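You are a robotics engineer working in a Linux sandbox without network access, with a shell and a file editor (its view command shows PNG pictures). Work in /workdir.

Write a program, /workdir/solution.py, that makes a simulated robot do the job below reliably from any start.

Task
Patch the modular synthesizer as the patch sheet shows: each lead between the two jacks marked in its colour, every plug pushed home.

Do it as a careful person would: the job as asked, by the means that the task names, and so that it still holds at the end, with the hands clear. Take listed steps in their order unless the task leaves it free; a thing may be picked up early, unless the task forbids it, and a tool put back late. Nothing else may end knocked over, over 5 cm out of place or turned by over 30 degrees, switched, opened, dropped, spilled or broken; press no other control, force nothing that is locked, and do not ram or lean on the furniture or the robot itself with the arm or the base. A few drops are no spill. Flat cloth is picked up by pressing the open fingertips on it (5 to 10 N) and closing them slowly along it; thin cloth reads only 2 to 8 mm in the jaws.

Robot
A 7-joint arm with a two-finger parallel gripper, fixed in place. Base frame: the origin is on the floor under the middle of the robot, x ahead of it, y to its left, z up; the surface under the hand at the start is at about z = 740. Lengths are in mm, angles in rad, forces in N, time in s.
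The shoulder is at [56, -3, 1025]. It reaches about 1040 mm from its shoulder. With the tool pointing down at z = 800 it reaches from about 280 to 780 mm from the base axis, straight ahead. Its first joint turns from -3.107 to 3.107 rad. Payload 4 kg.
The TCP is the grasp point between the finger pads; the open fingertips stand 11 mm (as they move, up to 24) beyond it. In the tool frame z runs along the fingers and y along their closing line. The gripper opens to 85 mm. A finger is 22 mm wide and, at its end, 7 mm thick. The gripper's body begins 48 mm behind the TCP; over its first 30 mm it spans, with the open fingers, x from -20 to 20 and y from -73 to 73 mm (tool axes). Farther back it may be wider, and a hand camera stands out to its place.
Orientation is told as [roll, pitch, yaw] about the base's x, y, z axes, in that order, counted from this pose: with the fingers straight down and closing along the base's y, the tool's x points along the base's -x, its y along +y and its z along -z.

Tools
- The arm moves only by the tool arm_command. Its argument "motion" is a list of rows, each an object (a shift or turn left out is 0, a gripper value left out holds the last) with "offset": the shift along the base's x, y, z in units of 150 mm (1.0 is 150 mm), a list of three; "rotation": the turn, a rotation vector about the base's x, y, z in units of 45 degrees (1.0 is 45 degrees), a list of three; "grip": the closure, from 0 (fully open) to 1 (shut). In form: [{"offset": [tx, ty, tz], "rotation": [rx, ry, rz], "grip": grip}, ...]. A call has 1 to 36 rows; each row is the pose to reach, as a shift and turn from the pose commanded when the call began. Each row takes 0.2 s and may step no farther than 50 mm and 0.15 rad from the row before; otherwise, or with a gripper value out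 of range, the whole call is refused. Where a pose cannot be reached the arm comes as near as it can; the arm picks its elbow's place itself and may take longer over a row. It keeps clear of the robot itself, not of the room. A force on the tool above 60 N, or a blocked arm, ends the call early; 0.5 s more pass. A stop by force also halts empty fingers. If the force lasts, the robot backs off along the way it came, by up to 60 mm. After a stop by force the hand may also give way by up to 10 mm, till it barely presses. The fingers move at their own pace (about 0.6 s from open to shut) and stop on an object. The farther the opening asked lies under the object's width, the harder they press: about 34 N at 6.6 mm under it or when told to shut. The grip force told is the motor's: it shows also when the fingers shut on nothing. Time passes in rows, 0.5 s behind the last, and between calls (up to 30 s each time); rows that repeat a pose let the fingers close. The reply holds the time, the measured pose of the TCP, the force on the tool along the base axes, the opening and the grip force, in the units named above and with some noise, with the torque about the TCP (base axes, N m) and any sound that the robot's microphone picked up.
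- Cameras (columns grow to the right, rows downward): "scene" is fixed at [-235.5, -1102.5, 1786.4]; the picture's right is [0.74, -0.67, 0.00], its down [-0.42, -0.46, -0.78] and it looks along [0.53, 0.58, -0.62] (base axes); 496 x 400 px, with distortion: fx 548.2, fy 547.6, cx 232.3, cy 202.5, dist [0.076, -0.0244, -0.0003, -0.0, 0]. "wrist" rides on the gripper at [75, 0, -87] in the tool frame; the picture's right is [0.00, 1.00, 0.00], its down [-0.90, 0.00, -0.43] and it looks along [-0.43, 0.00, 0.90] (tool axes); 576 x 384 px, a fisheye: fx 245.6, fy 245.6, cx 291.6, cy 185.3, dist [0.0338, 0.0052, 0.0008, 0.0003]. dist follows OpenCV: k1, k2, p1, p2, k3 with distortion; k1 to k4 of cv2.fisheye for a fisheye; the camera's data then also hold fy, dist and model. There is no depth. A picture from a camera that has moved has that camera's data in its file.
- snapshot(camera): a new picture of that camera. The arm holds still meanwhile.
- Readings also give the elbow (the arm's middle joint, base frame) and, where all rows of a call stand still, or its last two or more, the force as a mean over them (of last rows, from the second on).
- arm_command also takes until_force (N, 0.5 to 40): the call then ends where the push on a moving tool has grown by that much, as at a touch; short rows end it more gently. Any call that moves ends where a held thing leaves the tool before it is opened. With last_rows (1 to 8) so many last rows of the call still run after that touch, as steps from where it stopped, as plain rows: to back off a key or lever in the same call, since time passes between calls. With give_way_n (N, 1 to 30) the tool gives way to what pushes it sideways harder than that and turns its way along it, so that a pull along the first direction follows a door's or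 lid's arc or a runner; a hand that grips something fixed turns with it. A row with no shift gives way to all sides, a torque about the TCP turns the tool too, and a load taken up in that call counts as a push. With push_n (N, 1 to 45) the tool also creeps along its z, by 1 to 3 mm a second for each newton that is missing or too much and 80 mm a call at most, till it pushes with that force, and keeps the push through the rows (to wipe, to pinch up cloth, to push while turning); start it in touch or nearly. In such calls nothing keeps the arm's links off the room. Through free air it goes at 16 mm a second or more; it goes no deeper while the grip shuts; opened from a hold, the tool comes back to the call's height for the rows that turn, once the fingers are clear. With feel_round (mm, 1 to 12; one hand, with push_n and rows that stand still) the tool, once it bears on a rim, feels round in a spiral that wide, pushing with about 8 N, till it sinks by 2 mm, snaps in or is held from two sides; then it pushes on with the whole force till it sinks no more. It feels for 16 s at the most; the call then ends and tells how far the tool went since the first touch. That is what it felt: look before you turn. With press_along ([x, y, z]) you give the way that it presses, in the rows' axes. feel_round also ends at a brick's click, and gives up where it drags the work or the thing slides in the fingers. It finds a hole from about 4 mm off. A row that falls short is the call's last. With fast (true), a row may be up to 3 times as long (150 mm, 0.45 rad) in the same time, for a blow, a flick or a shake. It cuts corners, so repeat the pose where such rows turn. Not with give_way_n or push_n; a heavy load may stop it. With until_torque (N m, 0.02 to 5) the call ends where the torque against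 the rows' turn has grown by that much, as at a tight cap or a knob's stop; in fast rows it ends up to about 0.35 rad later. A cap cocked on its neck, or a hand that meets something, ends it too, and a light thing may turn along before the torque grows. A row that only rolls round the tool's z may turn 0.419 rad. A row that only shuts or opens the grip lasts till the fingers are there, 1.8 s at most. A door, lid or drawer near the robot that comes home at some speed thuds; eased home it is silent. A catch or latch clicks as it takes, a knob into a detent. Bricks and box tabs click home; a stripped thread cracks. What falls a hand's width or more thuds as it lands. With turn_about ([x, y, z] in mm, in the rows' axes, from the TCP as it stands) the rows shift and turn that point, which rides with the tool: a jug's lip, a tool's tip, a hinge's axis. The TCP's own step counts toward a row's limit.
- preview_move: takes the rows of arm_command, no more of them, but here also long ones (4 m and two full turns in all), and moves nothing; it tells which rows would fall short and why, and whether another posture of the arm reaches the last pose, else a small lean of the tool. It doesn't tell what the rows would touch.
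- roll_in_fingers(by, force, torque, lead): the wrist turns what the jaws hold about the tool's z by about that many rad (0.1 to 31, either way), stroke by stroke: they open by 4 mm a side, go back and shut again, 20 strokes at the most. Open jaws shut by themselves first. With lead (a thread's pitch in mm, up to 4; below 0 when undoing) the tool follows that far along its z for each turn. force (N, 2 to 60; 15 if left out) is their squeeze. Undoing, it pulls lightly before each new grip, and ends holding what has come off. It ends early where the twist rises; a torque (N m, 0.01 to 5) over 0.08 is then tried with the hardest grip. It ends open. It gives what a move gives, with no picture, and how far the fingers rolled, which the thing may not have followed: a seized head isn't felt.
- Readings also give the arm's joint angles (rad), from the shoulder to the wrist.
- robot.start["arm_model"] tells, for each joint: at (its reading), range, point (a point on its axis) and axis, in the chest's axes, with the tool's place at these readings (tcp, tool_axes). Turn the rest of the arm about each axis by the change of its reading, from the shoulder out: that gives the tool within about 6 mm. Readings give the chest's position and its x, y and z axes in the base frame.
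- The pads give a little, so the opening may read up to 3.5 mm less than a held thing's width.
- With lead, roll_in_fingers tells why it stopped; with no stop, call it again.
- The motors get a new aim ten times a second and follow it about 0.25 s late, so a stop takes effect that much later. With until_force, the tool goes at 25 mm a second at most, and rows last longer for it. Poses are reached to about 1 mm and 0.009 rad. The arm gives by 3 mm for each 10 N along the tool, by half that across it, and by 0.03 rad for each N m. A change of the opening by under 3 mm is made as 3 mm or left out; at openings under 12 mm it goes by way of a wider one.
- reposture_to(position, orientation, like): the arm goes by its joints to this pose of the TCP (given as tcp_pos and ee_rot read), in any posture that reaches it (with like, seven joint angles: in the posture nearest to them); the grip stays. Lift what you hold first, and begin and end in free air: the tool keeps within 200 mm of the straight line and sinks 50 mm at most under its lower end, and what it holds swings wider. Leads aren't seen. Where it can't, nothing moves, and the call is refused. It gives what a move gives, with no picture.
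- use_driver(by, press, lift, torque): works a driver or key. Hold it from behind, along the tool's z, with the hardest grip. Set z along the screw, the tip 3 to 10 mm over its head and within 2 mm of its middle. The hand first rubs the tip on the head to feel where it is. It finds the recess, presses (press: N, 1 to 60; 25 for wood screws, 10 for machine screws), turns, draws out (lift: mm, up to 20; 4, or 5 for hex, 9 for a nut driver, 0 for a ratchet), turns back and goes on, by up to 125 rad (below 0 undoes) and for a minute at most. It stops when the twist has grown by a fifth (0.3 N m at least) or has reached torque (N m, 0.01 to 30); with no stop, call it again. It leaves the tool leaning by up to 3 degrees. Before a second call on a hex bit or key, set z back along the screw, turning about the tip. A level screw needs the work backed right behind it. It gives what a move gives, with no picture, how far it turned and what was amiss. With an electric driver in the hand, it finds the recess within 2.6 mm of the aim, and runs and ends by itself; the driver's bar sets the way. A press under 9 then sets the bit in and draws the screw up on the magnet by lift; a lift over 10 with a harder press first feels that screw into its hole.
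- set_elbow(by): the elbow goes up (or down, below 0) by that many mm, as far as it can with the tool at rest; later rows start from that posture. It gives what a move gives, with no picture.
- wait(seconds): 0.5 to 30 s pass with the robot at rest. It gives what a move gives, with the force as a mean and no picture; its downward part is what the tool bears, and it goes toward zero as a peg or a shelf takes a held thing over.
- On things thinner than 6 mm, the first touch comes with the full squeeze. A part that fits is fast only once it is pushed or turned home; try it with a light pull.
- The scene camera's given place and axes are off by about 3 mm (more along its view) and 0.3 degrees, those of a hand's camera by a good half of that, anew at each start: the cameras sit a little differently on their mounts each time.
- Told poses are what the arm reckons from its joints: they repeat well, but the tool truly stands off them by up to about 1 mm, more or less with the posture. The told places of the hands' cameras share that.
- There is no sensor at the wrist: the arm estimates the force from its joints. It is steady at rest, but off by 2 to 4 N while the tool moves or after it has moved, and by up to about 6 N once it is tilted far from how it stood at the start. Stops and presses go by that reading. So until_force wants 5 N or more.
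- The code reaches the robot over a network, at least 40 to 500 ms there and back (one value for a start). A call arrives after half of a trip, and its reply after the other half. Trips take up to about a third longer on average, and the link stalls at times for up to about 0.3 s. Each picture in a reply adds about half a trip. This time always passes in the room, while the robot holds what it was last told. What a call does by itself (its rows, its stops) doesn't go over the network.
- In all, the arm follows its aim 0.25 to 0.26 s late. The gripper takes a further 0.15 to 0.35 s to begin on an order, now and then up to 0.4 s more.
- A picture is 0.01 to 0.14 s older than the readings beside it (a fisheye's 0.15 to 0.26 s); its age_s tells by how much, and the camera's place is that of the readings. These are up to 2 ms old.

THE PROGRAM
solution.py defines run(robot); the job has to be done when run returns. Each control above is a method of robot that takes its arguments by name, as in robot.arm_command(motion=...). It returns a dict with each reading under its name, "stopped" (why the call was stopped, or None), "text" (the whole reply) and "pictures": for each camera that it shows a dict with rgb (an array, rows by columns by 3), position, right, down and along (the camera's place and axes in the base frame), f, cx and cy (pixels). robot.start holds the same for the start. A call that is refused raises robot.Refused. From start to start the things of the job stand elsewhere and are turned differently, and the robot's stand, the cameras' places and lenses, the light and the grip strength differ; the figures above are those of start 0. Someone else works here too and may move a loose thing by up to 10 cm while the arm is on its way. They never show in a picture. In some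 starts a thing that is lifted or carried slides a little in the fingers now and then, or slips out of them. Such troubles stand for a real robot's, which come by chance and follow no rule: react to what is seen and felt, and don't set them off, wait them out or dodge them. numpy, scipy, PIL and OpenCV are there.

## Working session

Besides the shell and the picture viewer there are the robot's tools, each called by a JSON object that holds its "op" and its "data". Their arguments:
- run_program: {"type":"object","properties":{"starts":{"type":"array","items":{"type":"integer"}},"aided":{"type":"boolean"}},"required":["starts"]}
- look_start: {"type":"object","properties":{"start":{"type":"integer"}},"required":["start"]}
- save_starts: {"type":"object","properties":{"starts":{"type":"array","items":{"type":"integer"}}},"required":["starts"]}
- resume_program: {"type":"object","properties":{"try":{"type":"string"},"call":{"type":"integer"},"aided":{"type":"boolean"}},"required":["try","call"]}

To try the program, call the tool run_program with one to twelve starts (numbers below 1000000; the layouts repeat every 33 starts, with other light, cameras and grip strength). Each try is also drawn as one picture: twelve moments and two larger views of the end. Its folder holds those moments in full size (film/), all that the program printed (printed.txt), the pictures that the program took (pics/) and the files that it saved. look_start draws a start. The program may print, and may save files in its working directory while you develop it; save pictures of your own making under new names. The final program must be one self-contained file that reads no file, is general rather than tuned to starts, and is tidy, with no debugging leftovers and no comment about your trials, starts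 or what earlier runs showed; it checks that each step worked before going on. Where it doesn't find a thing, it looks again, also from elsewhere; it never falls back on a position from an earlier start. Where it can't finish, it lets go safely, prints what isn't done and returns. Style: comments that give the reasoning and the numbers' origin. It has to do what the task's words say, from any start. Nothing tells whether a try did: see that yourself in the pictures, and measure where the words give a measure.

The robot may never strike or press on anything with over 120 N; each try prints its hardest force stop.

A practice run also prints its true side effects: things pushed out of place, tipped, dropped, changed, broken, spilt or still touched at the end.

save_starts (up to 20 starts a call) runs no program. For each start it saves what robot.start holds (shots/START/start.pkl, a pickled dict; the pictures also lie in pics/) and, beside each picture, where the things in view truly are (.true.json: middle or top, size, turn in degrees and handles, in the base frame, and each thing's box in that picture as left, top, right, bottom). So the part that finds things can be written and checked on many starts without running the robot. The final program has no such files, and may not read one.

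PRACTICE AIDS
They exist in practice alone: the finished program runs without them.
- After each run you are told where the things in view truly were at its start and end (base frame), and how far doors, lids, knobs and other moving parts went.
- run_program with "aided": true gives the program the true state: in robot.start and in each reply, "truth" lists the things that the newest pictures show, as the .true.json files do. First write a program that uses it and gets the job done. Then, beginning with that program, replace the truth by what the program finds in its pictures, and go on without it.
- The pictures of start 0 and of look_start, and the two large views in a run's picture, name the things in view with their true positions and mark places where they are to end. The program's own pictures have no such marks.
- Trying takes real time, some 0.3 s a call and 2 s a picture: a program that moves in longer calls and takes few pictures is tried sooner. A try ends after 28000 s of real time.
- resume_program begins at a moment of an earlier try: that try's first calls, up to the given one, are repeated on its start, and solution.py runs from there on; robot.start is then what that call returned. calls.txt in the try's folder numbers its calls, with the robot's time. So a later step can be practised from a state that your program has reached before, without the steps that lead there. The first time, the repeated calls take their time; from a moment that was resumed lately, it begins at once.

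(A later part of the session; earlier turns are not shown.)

{"op": "run_program", "data": {"starts": [33,34,44,47]}}

```text
start 33: the program ran to its end; ended at 4257 s after 2309 calls; force stops 5, the hardest at 76 N; side effects: modular was pushed out of place; picture: runs/010_start33/film.png
truly, at the start (base frame, mm): red synthesizer lead middle [381.0, 107.0, 750.0]; red mini jack plug middle [504.0, 122.0, 753.0], turned -90.0 degrees; red mini jack plug middle [504.0, 92.0, 753.0], turned -90.0 degrees; orange synthesizer lead middle [381.0, -542.0, 750.0]; orange mini jack plug middle [504.0, -527.0, 753.0], turned -90.0 degrees; orange mini jack plug middle [504.0, -557.0, 753.0], turned -90.0 degrees; blue synthesizer lead middle [381.0, -426.0, 750.0]; blue mini jack plug middle [504.0, -411.0, 753.0], turned -90.0 degrees; blue mini jack plug middle [504.0, -441.0, 753.0], turned -90.0 degrees; purple synthesizer lead middle [381.0, -484.0, 750.0]; purple mini jack plug middle [504.0, -469.0, 753.0], turned -90.0 degrees; purple mini jack plug middle [504.0, -499.0, 753.0], turned -90.0 degrees; yellow synthesizer lead middle [381.0, 165.0, 750.0]; yellow mini jack plug middle [504.0, 180.0, 753.0], turned -90.0 degrees; yellow mini jack plug middle [504.0, 150.0, 753.0], turned -90.0 degrees; green synthesizer lead middle [381.0, -368.0, 750.0]
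truly, at the end (base frame, mm): red synthesizer lead middle [381.0, 108.0, 750.0]; red mini jack plug middle [504.0, 122.0, 753.0], turned -90.0 degrees; red mini jack plug middle [504.0, 92.0, 753.0], turned -90.0 degrees; orange synthesizer lead middle [381.0, -542.0, 750.0]; orange mini jack plug middle [504.0, -527.0, 753.0], turned -90.0 degrees; orange mini jack plug middle [504.0, -557.0, 753.0], turned -90.0 degrees; blue synthesizer lead middle [381.0, -426.0, 750.0]; blue mini jack plug middle [504.0, -414.0, 753.0], turned -90.0 degrees; blue mini jack plug middle [504.0, -441.0, 753.0], turned -90.0 degrees; purple synthesizer lead middle [381.0, -484.0, 750.0]; purple mini jack plug middle [504.0, -469.0, 753.0], turned -90.0 degrees; purple mini jack plug middle [504.0, -499.0, 753.0], turned -90.0 degrees; yellow synthesizer lead middle [241.0, 232.0, 746.0]; yellow mini jack plug middle [234.0, 359.0, 747.0], turned -85.0 degrees; yellow mini jack plug middle [298.0, 53.0, 747.0], turned 12.0 degrees; green synthesizer lead middle [433.0, -192.0, 749.0]
ug was found
orange, jack 3: no loose orange plug was found
orange, jack 3: no loose orange plug was found
orange, jack 1: no loose orange plug was found
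orange, jack 1: no loose orange plug was found
orange, jack 1: no loose orange plug was found
orange, jack 1: no loose orange plug was found
orange, jack 1: no loose orange plug was found
orange, jack 1: no loose orange plug was found
orange, jack 1: no loose orange plug was found
orange, jack 1: no loose orange plug was found
orange, jack 1: no loose orange plug was found
orange, jack 1: no loose orange plug was found
red, jack -7: no loose red plug was found
red, jack -7: no loose red plug was found
red, jack -7: no loose red plug was found
red, jack -7: no loose red plug was found
red, jack -7: no loose red plug was found
red, jack -7: no loose red plug was found
red, jack -7: no loose red plug was found
red, jack -7: no loose red plug was found
red, jack -7: no loose red plug was found
red, jack -7: no loose red plug was found
red, jack -4: no loose red plug was found
red, jack -4: no loose red plug was found
red, jack -4: no loose red plug was found
red, jack -4: no loose red plug was found
red, jack -4: the arm fell short of its aim
red, jack -4: no loose red plug was found
red, jack -4: no loose red plug was found
red, jack -4: no loose red plug was found
red, jack -4: no loose red plug was found
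red, jack -4: no loose red plug was found
pink, jack -3: stopped in row 5: the force on the tool passed its limit at 74 N (the readings are from after the stop); the commanded pose is now the measured one
pink, jack -3: stopped in row 5: the force on the tool passed its limit at 76 N (the readings are from after the stop); the commanded pose is now the measured one
pink, jack -3: a finger came down on something
pink, jack -3: a finger came down on something
pink, jack -3: stopped in row 5: the force on the tool passed its limit at 75 N (the readings are from after the stop); the commanded pose is now the measured one
pink, jack -3: stopped in row 5: the force on the tool passed its limit at 73 N (the readings are from after the stop); the commanded pose is now the measured one
yellow, jack -1: stopped in row 5: the force on the tool passed its limit at 73 N (the readings are from after the stop); the commanded pose is now the measured one
yellow, jack -1: the yellow plug is not where it was seen
yellow, jack -1: the yellow plug is not where it was seen
missing [6, 4, 2, -2, 5, 0, 3, 1, -7, -4, -3, -5, -1]

start 34: the program crashed; ended at 426 s after 176 calls; force stops 0; side effects: none; picture: runs/010_start34/film.png
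truly, at the start (base frame, mm): red synthesizer lead middle [487.0, -123.0, 750.0]; red mini jack plug middle [584.0, -199.0, 753.0], turned -135.0 degrees; red mini jack plug middle [563.0, -220.0, 753.0], turned -135.0 degrees; orange synthesizer lead middle [9.0, -569.0, 750.0]; orange mini jack plug middle [109.0, -642.0, 753.0], turned -133.0 degrees; orange mini jack plug middle [89.0, -664.0, 753.0], turned -133.0 degrees; blue synthesizer lead middle [88.0, -484.0, 750.0]; blue mini jack plug middle [188.0, -557.0, 753.0], turned -133.0 degrees; blue mini jack plug middle [168.0, -579.0, 753.0], turned -133.0 degrees; purple synthesizer lead middle [49.0, -527.0, 750.0]; purple mini jack plug middle [149.0, -599.0, 753.0], turned -133.0 degrees; purple mini jack plug middle [128.0, -621.0, 753.0], turned -133.0 degrees; yellow synthesizer lead middle [528.0, -82.0, 750.0]; yellow mini jack plug middle [625.0, -158.0, 753.0], turned -135.0 degrees; yellow mini jack plug middle [604.0, -179.0, 753.0], turned -135.0 degrees; green synthesizer lead middle [128.0, -442.0, 750.0]
truly, at the end (base frame, mm): red synthesizer lead middle [487.0, -123.0, 750.0]; red mini jack plug middle [584.0, -199.0, 753.0], turned -135.0 degrees; red mini jack plug middle [563.0, -220.0, 753.0], turned -135.0 degrees; orange synthesizer lead middle [9.0, -569.0, 750.0]; orange mini jack plug middle [109.0, -642.0, 753.0], turned -133.0 degrees; orange mini jack plug middle [89.0, -664.0, 753.0], turned -133.0 degrees; blue synthesizer lead middle [199.0, -469.0, 755.0]; blue mini jack plug middle [278.0, -561.0, 747.0], turned -89.0 degrees; blue mini jack plug middle [150.0, -579.0, 756.0], turned 111.0 degrees; purple synthesizer lead middle [48.0, -528.0, 750.0]; purple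 mini jack plug middle [146.0, -604.0, 753.0], turned -133.0 degrees; purple mini jack plug middle [128.0, -621.0, 753.0], turned -133.0 degrees; yellow synthesizer lead middle [528.0, -82.0, 750.0]; yellow mini jack plug middle [625.0, -158.0, 753.0], turned -135.0 degrees; yellow mini jack plug middle [604.0, -179.0, 753.0], turned -135.0 degrees; green synthesizer lead middle [219.0, -399.0, 779.0]
blue, jack 2: the blue plug did not snap into its jack
blue, jack 2: the blue plug did not snap into its jack
blue, jack 2: the blue plug did not snap into its jack
blue, jack 2: the blue plug did not snap into its jack
blue, jack 2: the blue plug did not snap into its jack
Traceback (most recent call last):
  File "solution.py", line 1094, in plug_in
    self.insert(jack, grip, middle)
    ~~~~~~~~~~~^^^^^^^^^^^^^^^^^^^^
  File "solution.py", line 1050, in insert
    raise Trouble(f"the {colour} plug did not snap into its jack")
<run_path>.Trouble: the blue plug did not snap into its jack

During handling of the above exception, another exception occurred:

Traceback (most recent call last):
  File "solution.py", line 1117, in run
    job.plug_in(jack)
    ~~~~~~~~~~~^^^^^^
  File "solution.py", line 1101, in plug_in
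    self.put_back(grip) if grip and jack not in self.bench.plugged else self.let_go()
    ~~~~~~~~~~~~~^^^^^^
  File "solution.py", line 1062, in put_back
    self.let_go()
    ~~~~~~~~~~~^^
  File "solution.py", line 1069, in let_go
    self.arm.move(opening=max(18, self.arm.opening))
    ~~~~~~~~~~~~~^^^^^^^^^^^^^^^^^^^^^^^^^^^^^^^^^^^
  File "solution.py", line 680, in move
    raise Trouble("the arm fell short of its aim")
<run_path>.Trouble: the arm fell short of its aim

start 44: the program crashed; ended at 1647 s after 710 calls; force stops 0; side effects: modular pink b is still touched; picture: runs/010_start44/film.png
truly, at the start (base frame, mm): red synthesizer lead middle [437.0, 353.0, 750.0]; red mini jack plug middle [560.0, 370.0, 753.0], turned -89.0 degrees; orange synthesizer lead middle [431.0, -292.0, 750.0]; orange mini jack plug middle [554.0, -277.0, 753.0], turned -90.0 degrees; orange mini jack plug middle [554.0, -307.0, 753.0], turned -90.0 degrees; blue synthesizer lead middle [431.0, -176.0, 750.0]; blue mini jack plug middle [554.0, -161.0, 753.0], turned -90.0 degrees; blue mini jack plug middle [554.0, -191.0, 753.0], turned -90.0 degrees; purple synthesizer lead middle [431.0, -234.0, 750.0]; purple mini jack plug middle [554.0, -219.0, 753.0], turned -90.0 degrees; purple mini jack plug middle [554.0, -249.0, 753.0], turned -90.0 degrees; yellow synthesizer lead middle [436.0, 411.0, 750.0]; yellow mini jack plug middle [559.0, 428.0, 753.0], turned -89.0 degrees; yellow mini jack plug middle [559.0, 398.0, 753.0], turned -89.0 degrees; green synthesizer lead middle [431.0, -118.0, 750.0]; green mini jack plug middle [554.0, -103.0, 753.0], turned -90.0 degrees
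truly, at the end (base frame, mm): red synthesizer lead middle [477.0, 298.0, 791.0]; red mini jack plug middle [566.0, 220.0, 810.0], turned -110.0 degrees; red mini jack plug middle [587.0, 281.0, 844.0], turned -111.0 degrees; orange synthesizer lead middle [416.0, 133.0, 769.0]; orange mini jack plug middle [382.0, 27.0, 748.0], turned 52.0 degrees; orange mini jack plug middle [514.0, 80.0, 844.0], turned -111.0 degrees; blue synthesizer lead middle [433.0, 182.0, 778.0]; blue mini jack plug middle [522.0, 100.0, 810.0], turned -111.0 degrees; blue mini jack plug middle [551.0, 180.0, 810.0], turned -110.0 degrees; purple synthesizer lead middle [425.0, 129.0, 785.0]; purple mini jack plug middle [499.0, 40.0, 844.0], turned -111.0 degrees; purple mini jack plug middle [536.0, 140.0, 810.0], turned -110.0 degrees; yellow synthesizer lead middle [436.0, 412.0, 750.0]; yellow mini jack plug middle [559.0, 428.0, 753.0], turned -89.0 degrees; yellow mini jack plug middle [559.0, 399.0, 753.0], turned -89.0 degrees; green synthesizer lead middle [312.0, -27.0, 743.0]
ort of its aim
green, jack 4: the arm fell short of its aim
blue, jack 2: the arm fell short of its aim
blue, jack -2: the blue plug did not snap into its jack
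blue, jack -2: the blue plug did not snap into its jack
blue, jack -2: the blue plug did not snap into its jack
blue, jack -2: the blue plug did not snap into its jack
purple, jack 0: the purple plug did not snap into its jack
purple, jack 0: the purple plug did not snap into its jack
orange, jack 3: the orange plug did not snap into its jack
orange, jack 1: no way to draw the orange plug into the open
orange, jack 1: no way to draw the orange plug into the open
orange, jack 1: no way to draw the orange plug into the open
orange, jack 1: no way to draw the orange plug into the open
orange, jack 1: no way to draw the orange plug into the open
orange, jack 1: no way to draw the orange plug into the open
orange, jack 1: no way to draw the orange plug into the open
red, jack -7: the arm fell short of its aim
red, jack -7: the red plug did not snap into its jack
pink, jack -6: the arm fell short of its aim
Traceback (most recent call last):
  File "solution.py", line 1094, in plug_in
    self.insert(jack, grip, middle)
    ~~~~~~~~~~~^^^^^^^^^^^^^^^^^^^^
  File "solution.py", line 1039, in insert
    arm.move(before(12, roll), before(6, roll), step=16, hold=1)
    ~~~~~~~~^^^^^^^^^^^^^^^^^^^^^^^^^^^^^^^^^^^^^^^^^^^^^^^^^^^^
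  File "solution.py", line 680, in move
    raise Trouble("the arm fell short of its aim")
<run_path>.Trouble: the arm fell short of its aim

During handling of the above exception, another exception occurred:

Traceback (most recent call last):
  File "solution.py", line 1117, in run
    job.plug_in(jack)
    ~~~~~~~~~~~^^^^^^
  File "solution.py", line 1101, in plug_in
    self.put_back(grip) if grip and jack not in self.bench.plugged else self.let_go()
    ~~~~~~~~~~~~~^^^^^^
  File "solution.py", line 1060, in put_back
    arm.move(self.aloft(), self.bench_side(), grip.pose.at_height(CARRY_Z), grip.pose.raised(25), step=25)
    ~~~~~~~~^^^^^^^^^^^^^^^^^^^^^^^^^^^^^^^^^^^^^^^^^^^^^^^^^^^^^^^^^^^^^^^^^^^^^^^^^^^^^^^^^^^^^^^^^^^^^^
  File "solution.py", line 680, in move
    raise Trouble("the arm fell short of its aim")
<run_path>.Trouble: the arm fell short of its aim

start 47: the program crashed; ended at 76 s after 18 calls; force stops 0; side effects: none; picture: runs/010_start47/film.png
truly, at the start (base frame, mm): red synthesizer lead middle [381.0, 7.0, 750.0]; red mini jack plug middle [504.0, 22.0, 753.0], turned -90.0 degrees; red mini jack plug middle [504.0, -8.0, 753.0], turned -90.0 degrees; orange synthesizer lead middle [416.0, -670.0, 750.0]; orange mini jack plug middle [528.0, -618.0, 753.0], turned -72.0 degrees; orange mini jack plug middle [537.0, -647.0, 753.0], turned -72.0 degrees; blue synthesizer lead middle [380.0, -559.0, 750.0]; blue mini jack plug middle [493.0, -508.0, 753.0], turned -72.0 degrees; blue mini jack plug middle [502.0, -536.0, 753.0], turned -72.0 degrees; purple synthesizer lead middle [398.0, -615.0, 750.0]; purple mini jack plug middle [510.0, -563.0, 753.0], turned -72.0 degrees; purple mini jack plug middle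 [520.0, -592.0, 753.0], turned -72.0 degrees; yellow synthesizer lead middle [381.0, 65.0, 750.0]; yellow mini jack plug middle [504.0, 80.0, 753.0], turned -90.0 degrees; yellow mini jack plug middle [504.0, 50.0, 753.0], turned -90.0 degrees; green synthesizer lead middle [363.0, -505.0, 750.0]
truly, at the end (base frame, mm): red synthesizer lead middle [381.0, 7.0, 750.0]; orange synthesizer lead middle [416.0, -670.0, 750.0]; orange mini jack plug middle [528.0, -618.0, 753.0], turned -72.0 degrees; orange mini jack plug middle [537.0, -647.0, 753.0], turned -72.0 degrees; blue synthesizer lead middle [380.0, -559.0, 750.0]; blue mini jack plug middle [493.0, -508.0, 753.0], turned -72.0 degrees; blue mini jack plug middle [502.0, -536.0, 753.0], turned -72.0 degrees; purple synthesizer lead middle [398.0, -615.0, 750.0]; purple mini jack plug middle [510.0, -563.0, 753.0], turned -72.0 degrees; purple mini jack plug middle [520.0, -592.0, 753.0], turned -72.0 degrees; yellow synthesizer lead middle [381.0, 65.0, 750.0]; yellow mini jack plug middle [504.0, 80.0, 753.0], turned -90.0 degrees; yellow mini jack plug middle [504.0, 50.0, 753.0], turned -90.0 degrees; green synthesizer lead middle [363.0, -505.0, 750.0]; green mini jack plug middle [475.0, -453.0, 753.0], turned -72.0 degrees; green mini jack plug middle [484.0, -481.0, 753.0], turned -72.0 degrees
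Traceback (most recent call last):
  File "solution.py", line 1108, in run
    job.read_sheet()
    ~~~~~~~~~~~~~~^^
  File "solution.py", line 811, in read_sheet
    raise Trouble("the patch sheet could not be read")
<run_path>.Trouble: the patch sheet could not be read
```

```bash
cd /workdir; ls runs/010_start33 | head; for s in 33 47; do echo == $s; grep -v '^   t' runs/010_start$s/log.txt | head -14; done; echo; grep -v '^   t' runs/010_start34/log.txt | head -50
```

```text
calls.txt
film
film.png
log.txt
pics
printed.txt
solution.py
== 33
case 0.94 [ 488.1 -109. ] 0.58
sheet 0.53 [260. -90. 740.]
sheet 0.89 [420. -90. 740.]
case 0.92 [ 493.7 -112.8] 0.63
[6, 4, 2, -2, 5, 0, 3, 1, -7, -4, -6, -3, -5, -1]
==== jack 6 green
found green [240.  -9.] -1 [269.  -9.] -0
hover moved 1.0
touch 0.0 level 748.0
picked w=10.8 rise 0.0 level 748.0 middle [ 3.9 -0.4 23.8] tilt 10 roll 5
case 0.90 [ 493.6 -113.6] 0.69
slip -2.0 w=10.8
room 4.0 roll 0
pushed 6 16 snap=False off=[ 0.1  6.1 -1.7]
== 47
case 0.92 [ 448.9 -214.3] 1.49
sheet 0.52 [ 268. -166.  740.]
sheet 0.50 [ 268. -166.  740.]
sheet 0.54 [ 268. -166.  740.]
sheet 0.49 [ 269. -165.  740.]
sheet 0.20 [ 321. -162.  740.]
sheet 0.35 [ 272. -163.  740.]

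case 0.92 [ 370.5 -324.1] -47.04
sheet 0.87 [ 414. -200.  740.]
case 0.90 [ 368.9 -324.4] -47.18
[6, 4, 2, -2, 5, 0, 3, 1, -7, -4, -6, -3, -5, -1]
==== jack 6 green
found green [233. -42.] 4 [263. -44.] 4
hover moved 0.9
touch -0.3 level 748.0
picked w=10.9 rise -0.3 level 748.0 middle [ 2.7  0.7 26.2] tilt 15 roll 8
case 0.89 [ 368.2 -324.9] -47.16
slip -1.8 w=10.9
room 4.0 roll 0
pushed 6 16 snap=True off=[-0.2  1.9 -4. ]
==== jack 4 green
found green [242.  -3.] -18
hover moved 0.3
touch -0.5 level 748.0
picked w=10.9 rise -0.5 level 748.0 middle [ 3.1 -0.2 24. ] tilt 10 roll 5
case 0.89 [ 368.2 -324.5] -47.21
slip -2.0 w=10.9
room 4.0 roll 0
pushed 4 16 snap=False off=[ 0.1  6.5 -1.4]
pushed 4 19 snap=False off=[ 0.3  6.5 -2.6]
pushed 4 22 snap=True off=[ 17.8 -65.4  -5. ]
==== jack 2 blue
found blue [290. -47.] 4 [320. -49.] 4
hover moved 1.2
touch -0.0 level 748.0
picked w=10.4 rise -0.0 level 748.0 middle [ 2.6 -0.4 22.4] tilt 10 roll 0
case 0.07 [ 364.8 -331.5] -43.72
case 0.97 [ 380.5 -373. ] -31.82
slip -2.2 w=10.4
room 1.0 roll 0
pushed 2 16 snap=False off=[13.4 -3.  -6. ]
TROUBLE the blue plug did not snap into its jack
found blue [249.  56.] 4 [288.  84.] -47
hover moved 1.2
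touch 0.2 level 748.0
picked w=11.2 rise 0.2 level 748.0 middle [ 2.5  0.7 22.5] tilt 10 roll 0
case 0.90 [ 380.3 -373.2] -31.72
slip -1.2 w=11.2
room 1.0 roll 0
pushed 2 16 snap=False off=[15.3 -4.6  0.4]
TROUBLE the blue plug did not snap into its jack
found blue [247.  37.] -7 [278.  89.] -67
drag [198.  82. 754.] to [171.  96. 754.]
touch -0.1 level 748.0
pinched 2.7
found blue [208.  38.] 17 [276.  86.] -63
hover moved 1.8
```

```bash
cd /workdir; sed -n '/==== jack 6/,/==== jack 4/p' runs/010_start34/log.txt | cut -c1-330 | head -40
```

```text
==== jack 6 green
   t=40.4 p=[156.6, -458.8, 936.9] f=[0.3, -0.7, -1.6] w=85.2 j=[-1.4, 0.4, -0.0, 1.8, -0.1, 0.8, 0.7]  
found green [233. -42.] 4 [263. -44.] 4
   t=43.3 p=[204.3, -523.9, 928.4] f=[1.2, -0.7, -0.2] w=24.8 j=[-1.5, 0.6, -0.1, 1.5, -0.3, 1.0, 0.8]  
   t=45.4 p=[214.1, -512.5, 816.9] f=[-0.6, -1.1, -1.0] w=24.8 j=[-1.5, 0.7, -0.1, 1.7, -0.3, 0.7, 0.9]  
hover moved 0.9
   t=46.7 p=[214.7, -510.1, 801.8] f=[-0.3, -0.6, 0.7] w=24.8 j=[-1.5, 0.8, -0.1, 1.7, -0.3, 0.6, 0.9]  
   t=47.8 p=[216.4, -509.1, 785.5] f=[-0.6, 1.5, -0.4] w=24.8 j=[-1.5, 0.8, -0.2, 1.7, -0.3, 0.6, 0.9]  
   t=49.6 p=[216.9, -508.1, 776.7] f=[-0.1, -0.2, 1.3] w=24.8 j=[-1.5, 0.8, -0.2, 1.7, -0.3, 0.6, 0.9] stopped in row 6: the force on the tool changed by as much as was asked; the commanded pose now lies on the row's line, as far along as the tool got stopped in row 6: the force on the tool changed by as much as was asked; the c
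touch -0.3 level 748.0
   t=50.5 p=[217.9, -508.0, 777.4] f=[-0.3, -0.3, -1.2] w=24.8 j=[-1.5, 0.8, -0.2, 1.7, -0.3, 0.6, 0.9]  
   t=51.9 p=[218.0, -508.2, 777.7] f=[-0.3, -0.1, -1.5] w=10.9 j=[-1.5, 0.8, -0.2, 1.7, -0.3, 0.6, 0.9]  mean force: [-0.45, -0.27, -1.49]
picked w=10.9 rise -0.3 level 748.0 middle [ 2.7  0.7 26.2] tilt 15 roll 8
   t=54.4 p=[143.5, -459.0, 928.8] f=[1.3, 0.6, -0.1] w=10.9 j=[-1.7, 0.4, -0.1, 1.7, -0.3, 0.9, 1.0]  
   t=56.7 p=[200.4, -304.0, 928.7] f=[0.1, -0.7, 0.8] w=10.9 j=[-1.3, 0.1, -0.1, 2.2, -0.1, 0.7, 0.4]  
case 0.89 [ 368.2 -324.9] -47.16
slip -1.8 w=10.9
room 4.0 roll 0
   t=58.6 p=[242.9, -376.6, 913.1] f=[-0.7, -2.0, -0.4] w=10.9 j=[-1.3, 0.3, -0.1, 2.1, -0.1, 0.6, 0.5]  
   t=60.7 p=[246.5, -380.7, 834.6] f=[-0.6, -1.4, 1.4] w=10.9 j=[-1.3, 0.5, -0.1, 2.1, -0.1, 0.3, 0.5]  
   t=65.0 p=[260.7, -396.3, 834.7] f=[-0.9, -0.5, -1.5] w=10.9 j=[-1.2, 0.5, -0.0, 2.0, -0.1, 0.5, 0.4] stopped in row 1: it sank and bears again, or is held from two sides; the commanded pose is now the measured one mean force: [-5.53, 5.16, 0.94] the tool went since the first touch: [8.5, -8.9, 0.2] heard: snap stopped in row 
pushed 6 16 snap=True off=[-0.2  1.9 -4. ]
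   t=66.3 p=[260.7, -396.4, 834.8] f=[0.9, -1.5, 1.2] w=16.3 j=[-1.2, 0.5, -0.0, 2.0, -0.1, 0.5, 0.4]  mean force: [0.46, -1.13, 0.57]
   t=67.7 p=[254.2, -388.9, 894.3] f=[2.0, -1.4, -0.4] w=16.3 j=[-1.2, 0.4, -0.0, 1.9, -0.1, 0.7, 0.4]  
==== jack 4 green
```

```bash
cd /workdir; for s in 33 34 44; do echo == $s; grep -E -B1 '^pushed' runs/010_start$s/log.txt | grep -v '^--' | sed -E 's/ j=\[[^]]*\]//; s/stopped in row [0-9]*: //; s/; the commanded pose is now the measured one//; s/stopped in.*//; s/p=\[[^]]*\]//; s/the tool went since the first touch/went/' | paste - - | cut -c1-250 | head -34; done
```

```text
== 33
   t=71.0  f=[-4.6, -0.6, 0.7] w=10.8 it sank and bears again, or is held from two sides mean force: [-8.95, 0.33, 2.19] went: [6.8, 0.3, 1.6] 	pushed 6 16 snap=False off=[ 0.1  6.1 -1.7]
   t=85.6  f=[-2.5, -0.6, -0.3] w=10.3 it sank and bears again, or is held from two sides mean force: [-11.03, -0.71, 0.69] went: [2.0, 0.8, -0.1] 	pushed 6 19 snap=False off=[ 0.6  6.6 -4.2]
   t=99.2  f=[-13.8, -0.1, 3.8] w=10.8  mean force: [-12.18, -1.71, 1.54] went: [73.4, -19.5, -1.8]	pushed 6 22 snap=False off=[ 16.6 -67.1  -5.5]
   t=172.2  f=[-2.6, -0.8, 1.7] w=10.3 it sank and bears again, or is held from two sides mean force: [-7.02, -1.38, 2.48] went: [6.0, 0.7, 0.9] 	pushed 6 16 snap=False off=[ 0.3  6.2 -1.1]
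   t=186.0  f=[-15.4, -2.3, -0.2] w=10.3  mean force: [-12.35, -2.11, 2.12] went: [45.3, -5.4, -1.8]	pushed 6 19 snap=False off=[ 10.  -34.2  -7.7]
   t=198.3  f=[-7.4, -4.2, -2.4] w=11.2  mean force: [-13.17, -2.47, 0.82] went: [69.0, -2.7, -1.5]	pushed 6 22 snap=False off=[  14.8 -102.    -9. ]
   t=241.3  f=[-2.1, -1.8, 0.5] w=10.3 it sank and bears again, or is held from two sides mean force: [-7.57, -0.43, 2.58] went: [6.4, 1.0, 1.1] 	pushed 6 16 snap=False off=[-0.1  6.8 -1.5]
   t=251.6  f=[0.7, -0.5, 0.3] w=10.8 it sank and bears again, or is held from two sides mean force: [-10.55, -3.4, 1.52] went: [24.4, -1.6, -1.8] 	pushed 6 19 snap=False off=[  6.3 -14.1  -6.5]
   t=273.4  f=[-11.1, -5.0, 0.8] w=10.8  mean force: [-9.56, -2.98, 1.86] went: [71.6, 0.9, -1.7]	pushed 6 22 snap=False off=[ 16.3 -83.4  -8. ]
   t=336.9  f=[-2.0, -0.1, 0.3] w=10.3 it sank and bears again, or is held from two sides mean force: [-7.33, -1.79, 2.31] went: [4.8, 1.5, 0.8] 	pushed 6 16 snap=False off=[-0.   7.7 -0.3]
   t=348.8  f=[-0.1, -1.8, 1.7] w=10.8 it sank and bears again, or is held from two sides mean force: [-10.51, -4.02, 1.08] went: [37.2, 0.9, -2.2] 	pushed 6 19 snap=False off=[  9.2 -24.6  -6.3]
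   t=362.0  f=[0.2, -0.7, 0.9] w=10.8 it sank and bears again, or is held from two sides mean force: [-10.76, -4.82, 1.44] went: [73.6, 9.3, -2.1] 	pushed 6 22 snap=False off=[ 17.6 -97.3  -7.7]
   t=408.2  f=[-1.0, 0.2, -0.6] w=10.3 it sank and bears again, or is held from two sides mean force: [-6.98, -1.06, 1.71] went: [5.4, 2.4, 0.6] 	pushed 6 16 snap=False off=[-0.7  8.  -0.3]
   t=420.0  f=[4.2, -0.8, 0.1] w=10.8 it sank and bears again, or is held from two sides mean force: [-9.09, -4.91, 0.57] went: [38.0, 8.4, -2.1] 	pushed 6 19 snap=False off=[  8.5 -25.7  -6.8]
   t=431.8  f=[2.9, -19.4, -1.6] w=10.3  mean force: [-8.01, -5.61, 0.66] out of reach, approached as far as the arm can: row 1 (row 1: joint 4 at its end (1 is at the shoulder); short by 0.0 mm and 0.0 rad) went: [60.3, 20.4, -1.6]	pushed 6 22 snap=
   t=502.0  f=[-3.0, -0.6, 0.4] w=10.3 it sank and bears again, or is held from two sides mean force: [-6.77, -2.77, 2.48] went: [4.7, 3.7, 0.9] 	pushed 6 16 snap=False off=[-0.8  7.2 -0.2]
   t=513.7  f=[0.4, -1.3, 0.4] w=10.3 it sank and bears again, or is held from two sides mean force: [-9.14, -6.46, 1.55] went: [38.1, 14.2, -2.8] 	pushed 6 19 snap=False off=[  9.7 -29.8  -6.2]
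   t=527.7  f=[-0.6, -1.8, 1.9] w=10.8 it sank and bears again, or is held from two sides mean force: [-8.18, -7.69, 1.37] went: [61.9, 31.4, -1.6] 	pushed 6 22 snap=False off=[ 16.  -98.5  -7.1]
   t=578.5  f=[-0.9, -0.6, 0.5] w=10.8 it sank and bears again, or is held from two sides mean force: [-5.34, -4.01, 1.39] went: [5.7, 7.2, 1.4] 	pushed 4 16 snap=False off=[-1.9  6.5 -0.8]
   t=592.9  f=[-1.1, -1.3, 0.1] w=10.3 it sank and bears again, or is held from two sides mean force: [-5.91, -7.07, 0.58] went: [0.4, 1.5, 0.3] 	pushed 4 19 snap=False off=[-1.5  6.5 -2.4]
   t=600.3  f=[-1.5, -2.1, -0.9] w=10.3 it sank and bears again, or is held from two sides mean force: [-6.52, -6.23, 0.64] went: [0.9, 0.1, 0.0] 	pushed 4 22 snap=False off=[-1.5  6.8 -3.4]
   t=3513.7  f=[-1.7, -0.9, 0.8] w=10.3 it sank and bears again, or is held from two sides mean force: [-4.93, -5.03, 1.79] went: [4.3, 4.1, 0.7] 	pushed -6 16 snap=False off=[-0.9  6.  -0.8]
   t=3525.4  f=[-0.5, 0.3, -0.3] w=10.3 it sank and bears again, or is held from two sides mean force: [-7.67, -7.48, 0.84] went: [10.6, 25.1, -0.7] 	pushed -6 19 snap=False off=[ -9.  -18.1  -3.9]
   t=3540.1  f=[-0.2, -0.8, 3.3] w=10.3 it sank and bears again, or is held from two sides mean force: [-8.39, -8.15, 1.14] went: [32.5, 63.2, -3.2] heard: snap 	pushed -6 22 snap=True off=[-19.3 -89.5  -4.9]
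== 34
   t=65.0  f=[-0.9, -0.5, -1.5] w=10.9 it sank and bears again, or is held from two sides mean force: [-5.53, 5.16, 0.94] went: [8.5, -8.9, 0.2] heard: snap 	pushed 6 16 snap=True off=[-0.2  1.9 -4. ]
   t=95.7  f=[0.6, -1.9, -1.7] w=10.9 it sank and bears again, or is held from two sides mean force: [-3.76, 4.77, 2.55] went: [6.7, -8.1, 3.4] 	pushed 4 16 snap=False off=[ 0.1  6.5 -1.4]
   t=104.4  f=[1.1, 0.1, -1.6] w=10.9 it sank and bears again, or is held from two sides mean force: [-5.11, 5.25, 1.24] went: [0.2, -0.4, -0.7] 	pushed 4 19 snap=False off=[ 0.3  6.5 -2.6]
   t=121.9  f=[0.1, -0.5, 0.4] w=10.9 it sank and bears again, or is held from two sides mean force: [-8.49, 7.41, -0.04] went: [34.0, -67.9, -1.5] heard: snap 	pushed 4 22 snap=True off=[ 17.8 -65.4  -5. ]
   t=168.8  f=[-8.6, -3.4, 4.0] w=10.4  mean force: [-5.86, 5.0, 1.1] went: [0.9, 1.4, 1.0]	pushed 2 16 snap=False off=[13.4 -3.  -6. ]
   t=220.9  f=[-7.9, 5.3, 4.9] w=10.4  mean force: [-6.01, 4.64, 0.09] went: [0.6, -1.1, 7.2]	pushed 2 16 snap=False off=[15.3 -4.6  0.4]
   t=287.9  f=[-3.3, 8.9, 0.2] w=10.4  mean force: [-5.71, 4.66, 0.21] went: [-1.0, -3.2, 10.7]	pushed 2 16 snap=False off=[18.7 -4.9  3.6]
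   t=340.6  f=[-4.1, 9.7, 8.8] w=10.4  mean force: [-6.41, 5.5, 0.36] went: [0.5, -2.2, 2.8]	pushed 2 16 snap=False off=[16.1 -5.  -3.9]
   t=415.3  f=[-4.5, 7.4, -1.6] w=10.4  mean force: [-6.13, 4.33, 0.24] went: [2.8, 2.5, 11.0]	pushed 2 16 snap=False off=[13.8 -4.2  3.1]
== 44
   t=92.7  f=[-2.1, 2.5, -0.6] w=10.6 it sank and bears again, or is held from two sides mean force: [-7.85, 2.57, 2.55] went: [9.3, -1.5, 1.7] 	pushed 6 16 snap=False off=[-0.2  4.3 -0.6]
   t=96.3  f=[-1.2, 1.6, -0.9] w=0.0 the held thing left the tool mean force: [-7.57, 3.42, 2.24] went: [5.6, 2.1, 4.4] 	pushed 6 19 snap=False off=[-2.9 -1.4  4.1]
   t=114.3  f=[-10.0, -1.5, 1.2] w=0.0  mean force: [-8.69, 2.86, 0.22] went: [0.5, 1.2, -0.2]	pushed 6 22 snap=False off=[-6.  -9.3  3.4]
   t=186.5  f=[-2.8, 1.1, -1.1] w=10.6 it sank and bears again, or is held from two sides mean force: [-8.22, 3.82, 4.51] went: [9.7, -2.0, 3.9] 	pushed 6 16 snap=False off=[-0.9 13.9  6.1]
   t=225.2  f=[0.0, 4.0, -0.7] w=10.6 it sank and bears again, or is held from two sides mean force: [-5.78, 4.25, 4.71] went: [9.3, -1.6, 4.5] 	pushed 6 16 snap=False off=[-1.6 14.   6.2]
   t=283.7  f=[-1.9, 1.6, -0.7] w=10.6 it sank and bears again, or is held from two sides mean force: [-6.27, 2.73, 0.22] went: [6.1, -0.9, 1.1] 	pushed 6 16 snap=False off=[-0.4  4.9 -1.1]
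   t=297.5  f=[-1.0, 0.2, -1.2] w=10.6 it sank and bears again, or is held from two sides mean force: [-8.85, 1.87, -0.97] went: [6.1, -3.7, 0.5] 	pushed 6 19 snap=False off=[ 1.5  0.1 -3.3]
   t=305.2  f=[3.8, -0.6, -3.0] w=10.6 it sank and bears again, or is held from two sides mean force: [-7.77, 1.53, 0.61] went: [3.1, -1.7, -0.4] 	pushed 6 22 snap=False off=[ 2.1 -2.6 -4.4]
   t=397.2  f=[-0.7, 1.0, -1.4] w=10.6 it sank and bears again, or is held from two sides mean force: [-6.22, 1.93, -0.47] went: [10.6, -1.3, 1.4] heard: snap 	pushed 2 16 snap=True off=[-0.4  0.8 -1.5]
   t=456.8  f=[-2.1, 0.9, -1.2] w=10.9 it sank and bears again, or is held from two sides mean force: [-6.99, 1.55, 1.5] went: [5.2, -0.7, 0.7] 	pushed -2 16 snap=False off=[-0.2  5.9 -1.1]
   t=474.2  f=[-5.9, 17.4, 1.0] w=10.6  mean force: [-7.95, 3.05, -0.31] went: [1.3, -0.8, -1.4]	pushed -2 19 snap=False off=[-0.   4.7 -3.2]
   t=481.5  f=[-1.6, 1.6, 1.6] w=10.6 it sank and bears again, or is held from two sides mean force: [-9.06, 8.77, 3.42] went: [1.4, 4.5, -1.4] 	pushed -2 22 snap=False off=[ 0.2  3.8 -3.7]
   t=526.4  f=[-1.1, -0.5, -1.0] w=10.9 it sank and bears again, or is held from two sides mean force: [-5.57, 1.6, 1.58] went: [6.9, -1.2, 1.7] 	pushed -2 16 snap=False off=[ 0.2  7.  -0.3]
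   t=539.1  f=[-0.2, 1.5, -0.4] w=10.6 it sank and bears again, or is held from two sides mean force: [-7.62, 1.53, -0.75] went: [1.8, -0.3, 1.2] 	pushed -2 19 snap=False off=[-0.1  7.  -1.8]
   t=550.6  f=[-1.0, 3.2, 0.6] w=10.6 it sank and bears again, or is held from two sides mean force: [-9.88, 3.32, 0.3] went: [12.9, 3.0, -0.3] 	pushed -2 22 snap=False off=[-4.1 -1.5 -6.3]
   t=617.9  f=[-1.7, 1.8, 0.7] w=10.9 it sank and bears again, or is held from two sides mean force: [-6.48, 1.44, 2.85] went: [8.1, -1.3, 1.1] 	pushed -2 16 snap=False off=[-0.1  4.6 -0.9]
   t=635.3  f=[-7.2, 5.2, 2.0] w=10.6  mean force: [-7.18, 2.73, -0.51] went: [0.3, -1.1, -1.0]	pushed -2 19 snap=False off=[-0.   4.2 -2. ]
   t=648.5  f=[-0.3, 2.4, -1.2] w=10.6 it sank and bears again, or is held from two sides mean force: [-7.49, 4.47, -1.39] went: [1.6, 1.1, 1.8] 	pushed -2 22 snap=False off=[ 0.1  4.1 -2.2]
   t=693.2  f=[-1.2, 0.5, -1.4] w=10.9 it sank and bears again, or is held from two sides mean force: [-4.94, 0.11, 2.29] went: [8.7, -1.4, 1.4] 	pushed -2 16 snap=False off=[ 0.3  4.9 -1.2]
   t=710.6  f=[-5.6, 3.5, -0.9] w=10.6  mean force: [-8.22, 2.04, 1.05] went: [1.5, 0.0, -1.2]	pushed -2 19 snap=False off=[ 0.2  5.3 -4.4]
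   t=718.2  f=[-0.7, 2.8, -0.9] w=10.6 it sank and bears again, or is held from two sides mean force: [-8.23, 4.12, -0.68] went: [1.1, 0.2, 0.8] 	pushed -2 22 snap=False off=[ 0.2  5.  -4.5]
   t=786.5  f=[-0.6, 2.8, -2.1] w=10.9 it sank and bears again, or is held from two sides mean force: [-6.15, 2.11, 1.92] went: [10.7, -1.7, 1.1] heard: snap 	pushed -2 16 snap=True off=[-0.3  0.5 -1.8]
   t=819.3  f=[-1.8, 0.9, -0.6] w=10.6 it sank and bears again, or is held from two sides mean force: [-6.83, 2.78, 2.55] went: [11.3, -2.2, 1.6] heard: snap 	pushed 5 16 snap=True off=[-0.5  0.4 -1.5]
   t=904.0  f=[-2.3, 1.4, -1.0] w=10.6 it sank and bears again, or is held from two sides mean force: [-7.53, 2.18, 0.67] went: [6.2, -1.2, 1.2] 	pushed 0 16 snap=False off=[-0.5  6.1 -0.7]
   t=912.0  f=[-2.9, 2.0, -1.7] w=10.6 it sank and bears again, or is held from two sides mean force: [-9.52, 3.1, -0.27] went: [1.0, -0.1, 0.9] 	pushed 0 19 snap=False off=[-0.4  6.2 -1.3]
   t=924.3  f=[-2.1, -0.8, -3.8] w=10.6 it sank and bears again, or is held from two sides mean force: [-10.44, 2.44, -2.94] went: [2.1, -0.2, -0.1] 	pushed 0 22 snap=False off=[-0.1  6.7 -3.8]
   t=974.9  f=[1.3, -0.2, -1.3] w=10.6 it sank and bears again, or is held from two sides mean force: [-6.81, 3.89, 0.88] went: [5.1, 0.1, 0.7] 	pushed 0 16 snap=False off=[-0.   6.6 -0.9]
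   t=990.3  f=[-0.6, 2.2, -0.7] w=10.6 it sank and bears again, or is held from two sides mean force: [-7.4, 1.22, -0.82] went: [2.0, 0.3, 0.8] 	pushed 0 19 snap=False off=[ 0.3  6.9 -3.2]
   t=1002.9  f=[-1.1, 1.1, 0.7] w=10.6 it sank and bears again, or is held from two sides mean force: [-8.07, 3.36, 0.26] went: [1.7, 0.2, -0.1] 	pushed 0 22 snap=False off=[ 0.5  6.9 -5. ]
   t=1071.1  f=[-3.1, 2.3, -0.3] w=10.9 it sank and bears again, or is held from two sides mean force: [-7.22, 2.53, 0.23] went: [8.5, -1.7, 1.2] 	pushed 0 16 snap=False off=[ 0.4  5.  -1.3]
   t=1088.3  f=[-5.3, 16.0, 0.9] w=10.6  mean force: [-7.9, 3.05, 0.07] went: [1.0, -0.2, -0.7]	pushed 0 19 snap=False off=[ 0.   4.3 -1.8]
   t=1095.6  f=[-0.3, 2.0, 0.8] w=10.6 it sank and bears again, or is held from two sides mean force: [-7.26, 8.09, 3.05] went: [4.5, 3.2, -1.1] heard: snap 	pushed 0 22 snap=True off=[ 0.4  0.3 -2.7]
   t=1129.1  f=[-1.7, 1.4, 2.1] w=10.6 it sank and bears again, or is held from two sides mean force: [-8.13, 2.37, 3.47] went: [9.9, -2.0, 2.4] 	pushed 3 16 snap=False off=[-0.3  4.8 -1.1]
   t=1141.8  f=[-1.9, -0.5, 0.2] w=10.6 it sank and bears again, or is held from two sides mean force: [-9.73, 1.64, 0.84] went: [1.6, 0.1, 0.6] 	pushed 3 19 snap=False off=[-0.2  5.1 -3.1]
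```

```bash
cd /workdir; sed -n 1,32p runs/010_start33/calls.txt | tr '\n' ';'; echo; sed -n '/==== jack 6/,/pushed/p' runs/010_start33/log.txt | cut -c1-150 | tail -12; ls runs/010_start33/pics | head -30 | grep png | tr '\n' ' '; du -sh runs
```

```text
1 14.4 s reposture_to;2 15.4 s arm_command;3 15.5 s snapshot;4 22.6 s reposture_to;5 23.6 s arm_command;6 23.7 s snapshot;7 33.6 s reposture_to;8 35.6 s arm_command;9 35.7 s snapshot;10 38.0 s arm_command;11 38.1 s snapshot;12 43.9 s arm_command;13 44.0 s snapshot;14 47.6 s arm_command;15 47.7 s snapshot;16 50.2 s arm_command;17 52.3 s arm_command;18 52.4 s snapshot;19 53.5 s arm_command;20 54.4 s arm_command;21 56.3 s arm_command;22 57.1 s arm_command;23 58.5 s arm_command;24 60.7 s arm_command;25 62.9 s arm_command;26 63.1 s snapshot;27 64.8 s arm_command;28 67.2 s arm_command;29 71.0 s arm_command;30 85.6 s arm_command;31 99.2 s arm_command;32 103.4 s arm_command;
   t=57.1 p=[496.5, -355.9, 776.7] f=[-0.2, -0.2, 1.4] w=25.3 j=[-0.9, 0.9, -0.1, 1.5, -0.1, 0.7, 0.9]  
   t=58.5 p=[496.8, -355.8, 776.2] f=[-0.1, 0.0, 1.1] w=10.8 j=[-0.9, 0.9, -0.1, 1.5, -0.1, 0.7, 0.9]  mean force: [-0.03, 0.09, 1.14]
picked w=10.8 rise 0.0 level 748.0 middle [ 3.9 -0.4 23.8] tilt 10 roll 5
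   t=60.7 p=[441.6, -368.7, 928.9] f=[0.0, -0.3, 2.1] w=10.8 j=[-1.0, 0.6, -0.1, 1.4, -0.1, 1.1, 0.9]  
   t=62.9 p=[365.0, -224.6, 928.7] f=[-0.2, 0.4, 1.2] w=10.8 j=[-0.9, 0.2, -0.2, 2.0, -0.1, 0.8, 0.8]  
case 0.90 [ 493.6 -113.6] 0.69
slip -2.0 w=10.8
room 4.0 roll 0
   t=64.8 p=[448.2, -242.5, 913.3] f=[-1.7, -0.7, 1.5] w=10.8 j=[-0.7, 0.4, -0.1, 1.8, -0.1, 0.8, 0.7]  
   t=67.2 p=[454.1, -242.9, 833.4] f=[-1.4, -0.4, 1.1] w=10.8 j=[-0.7, 0.6, -0.1, 1.9, -0.1, 0.5, 0.7]  
   t=71.0 p=[470.6, -241.8, 833.8] f=[-4.6, -0.6, 0.7] w=10.8 j=[-0.6, 0.6, -0.1, 1.8, -0.0, 0.7, 0.6] stopped in row 1: it sank and bears again, or i
pushed 6 16 snap=False off=[ 0.1  6.1 -1.7]
000_scene.png 000_wrist.png 004_wrist.png 008_wrist.png 012_wrist.png 014_wrist.png 017_wrist.png 019_wrist.png 023_wrist.png 033_wrist.png 050_wrist.png 053_wrist.png 062_wrist.png 075_wrist.png 078_wrist.png 453M	runs
```

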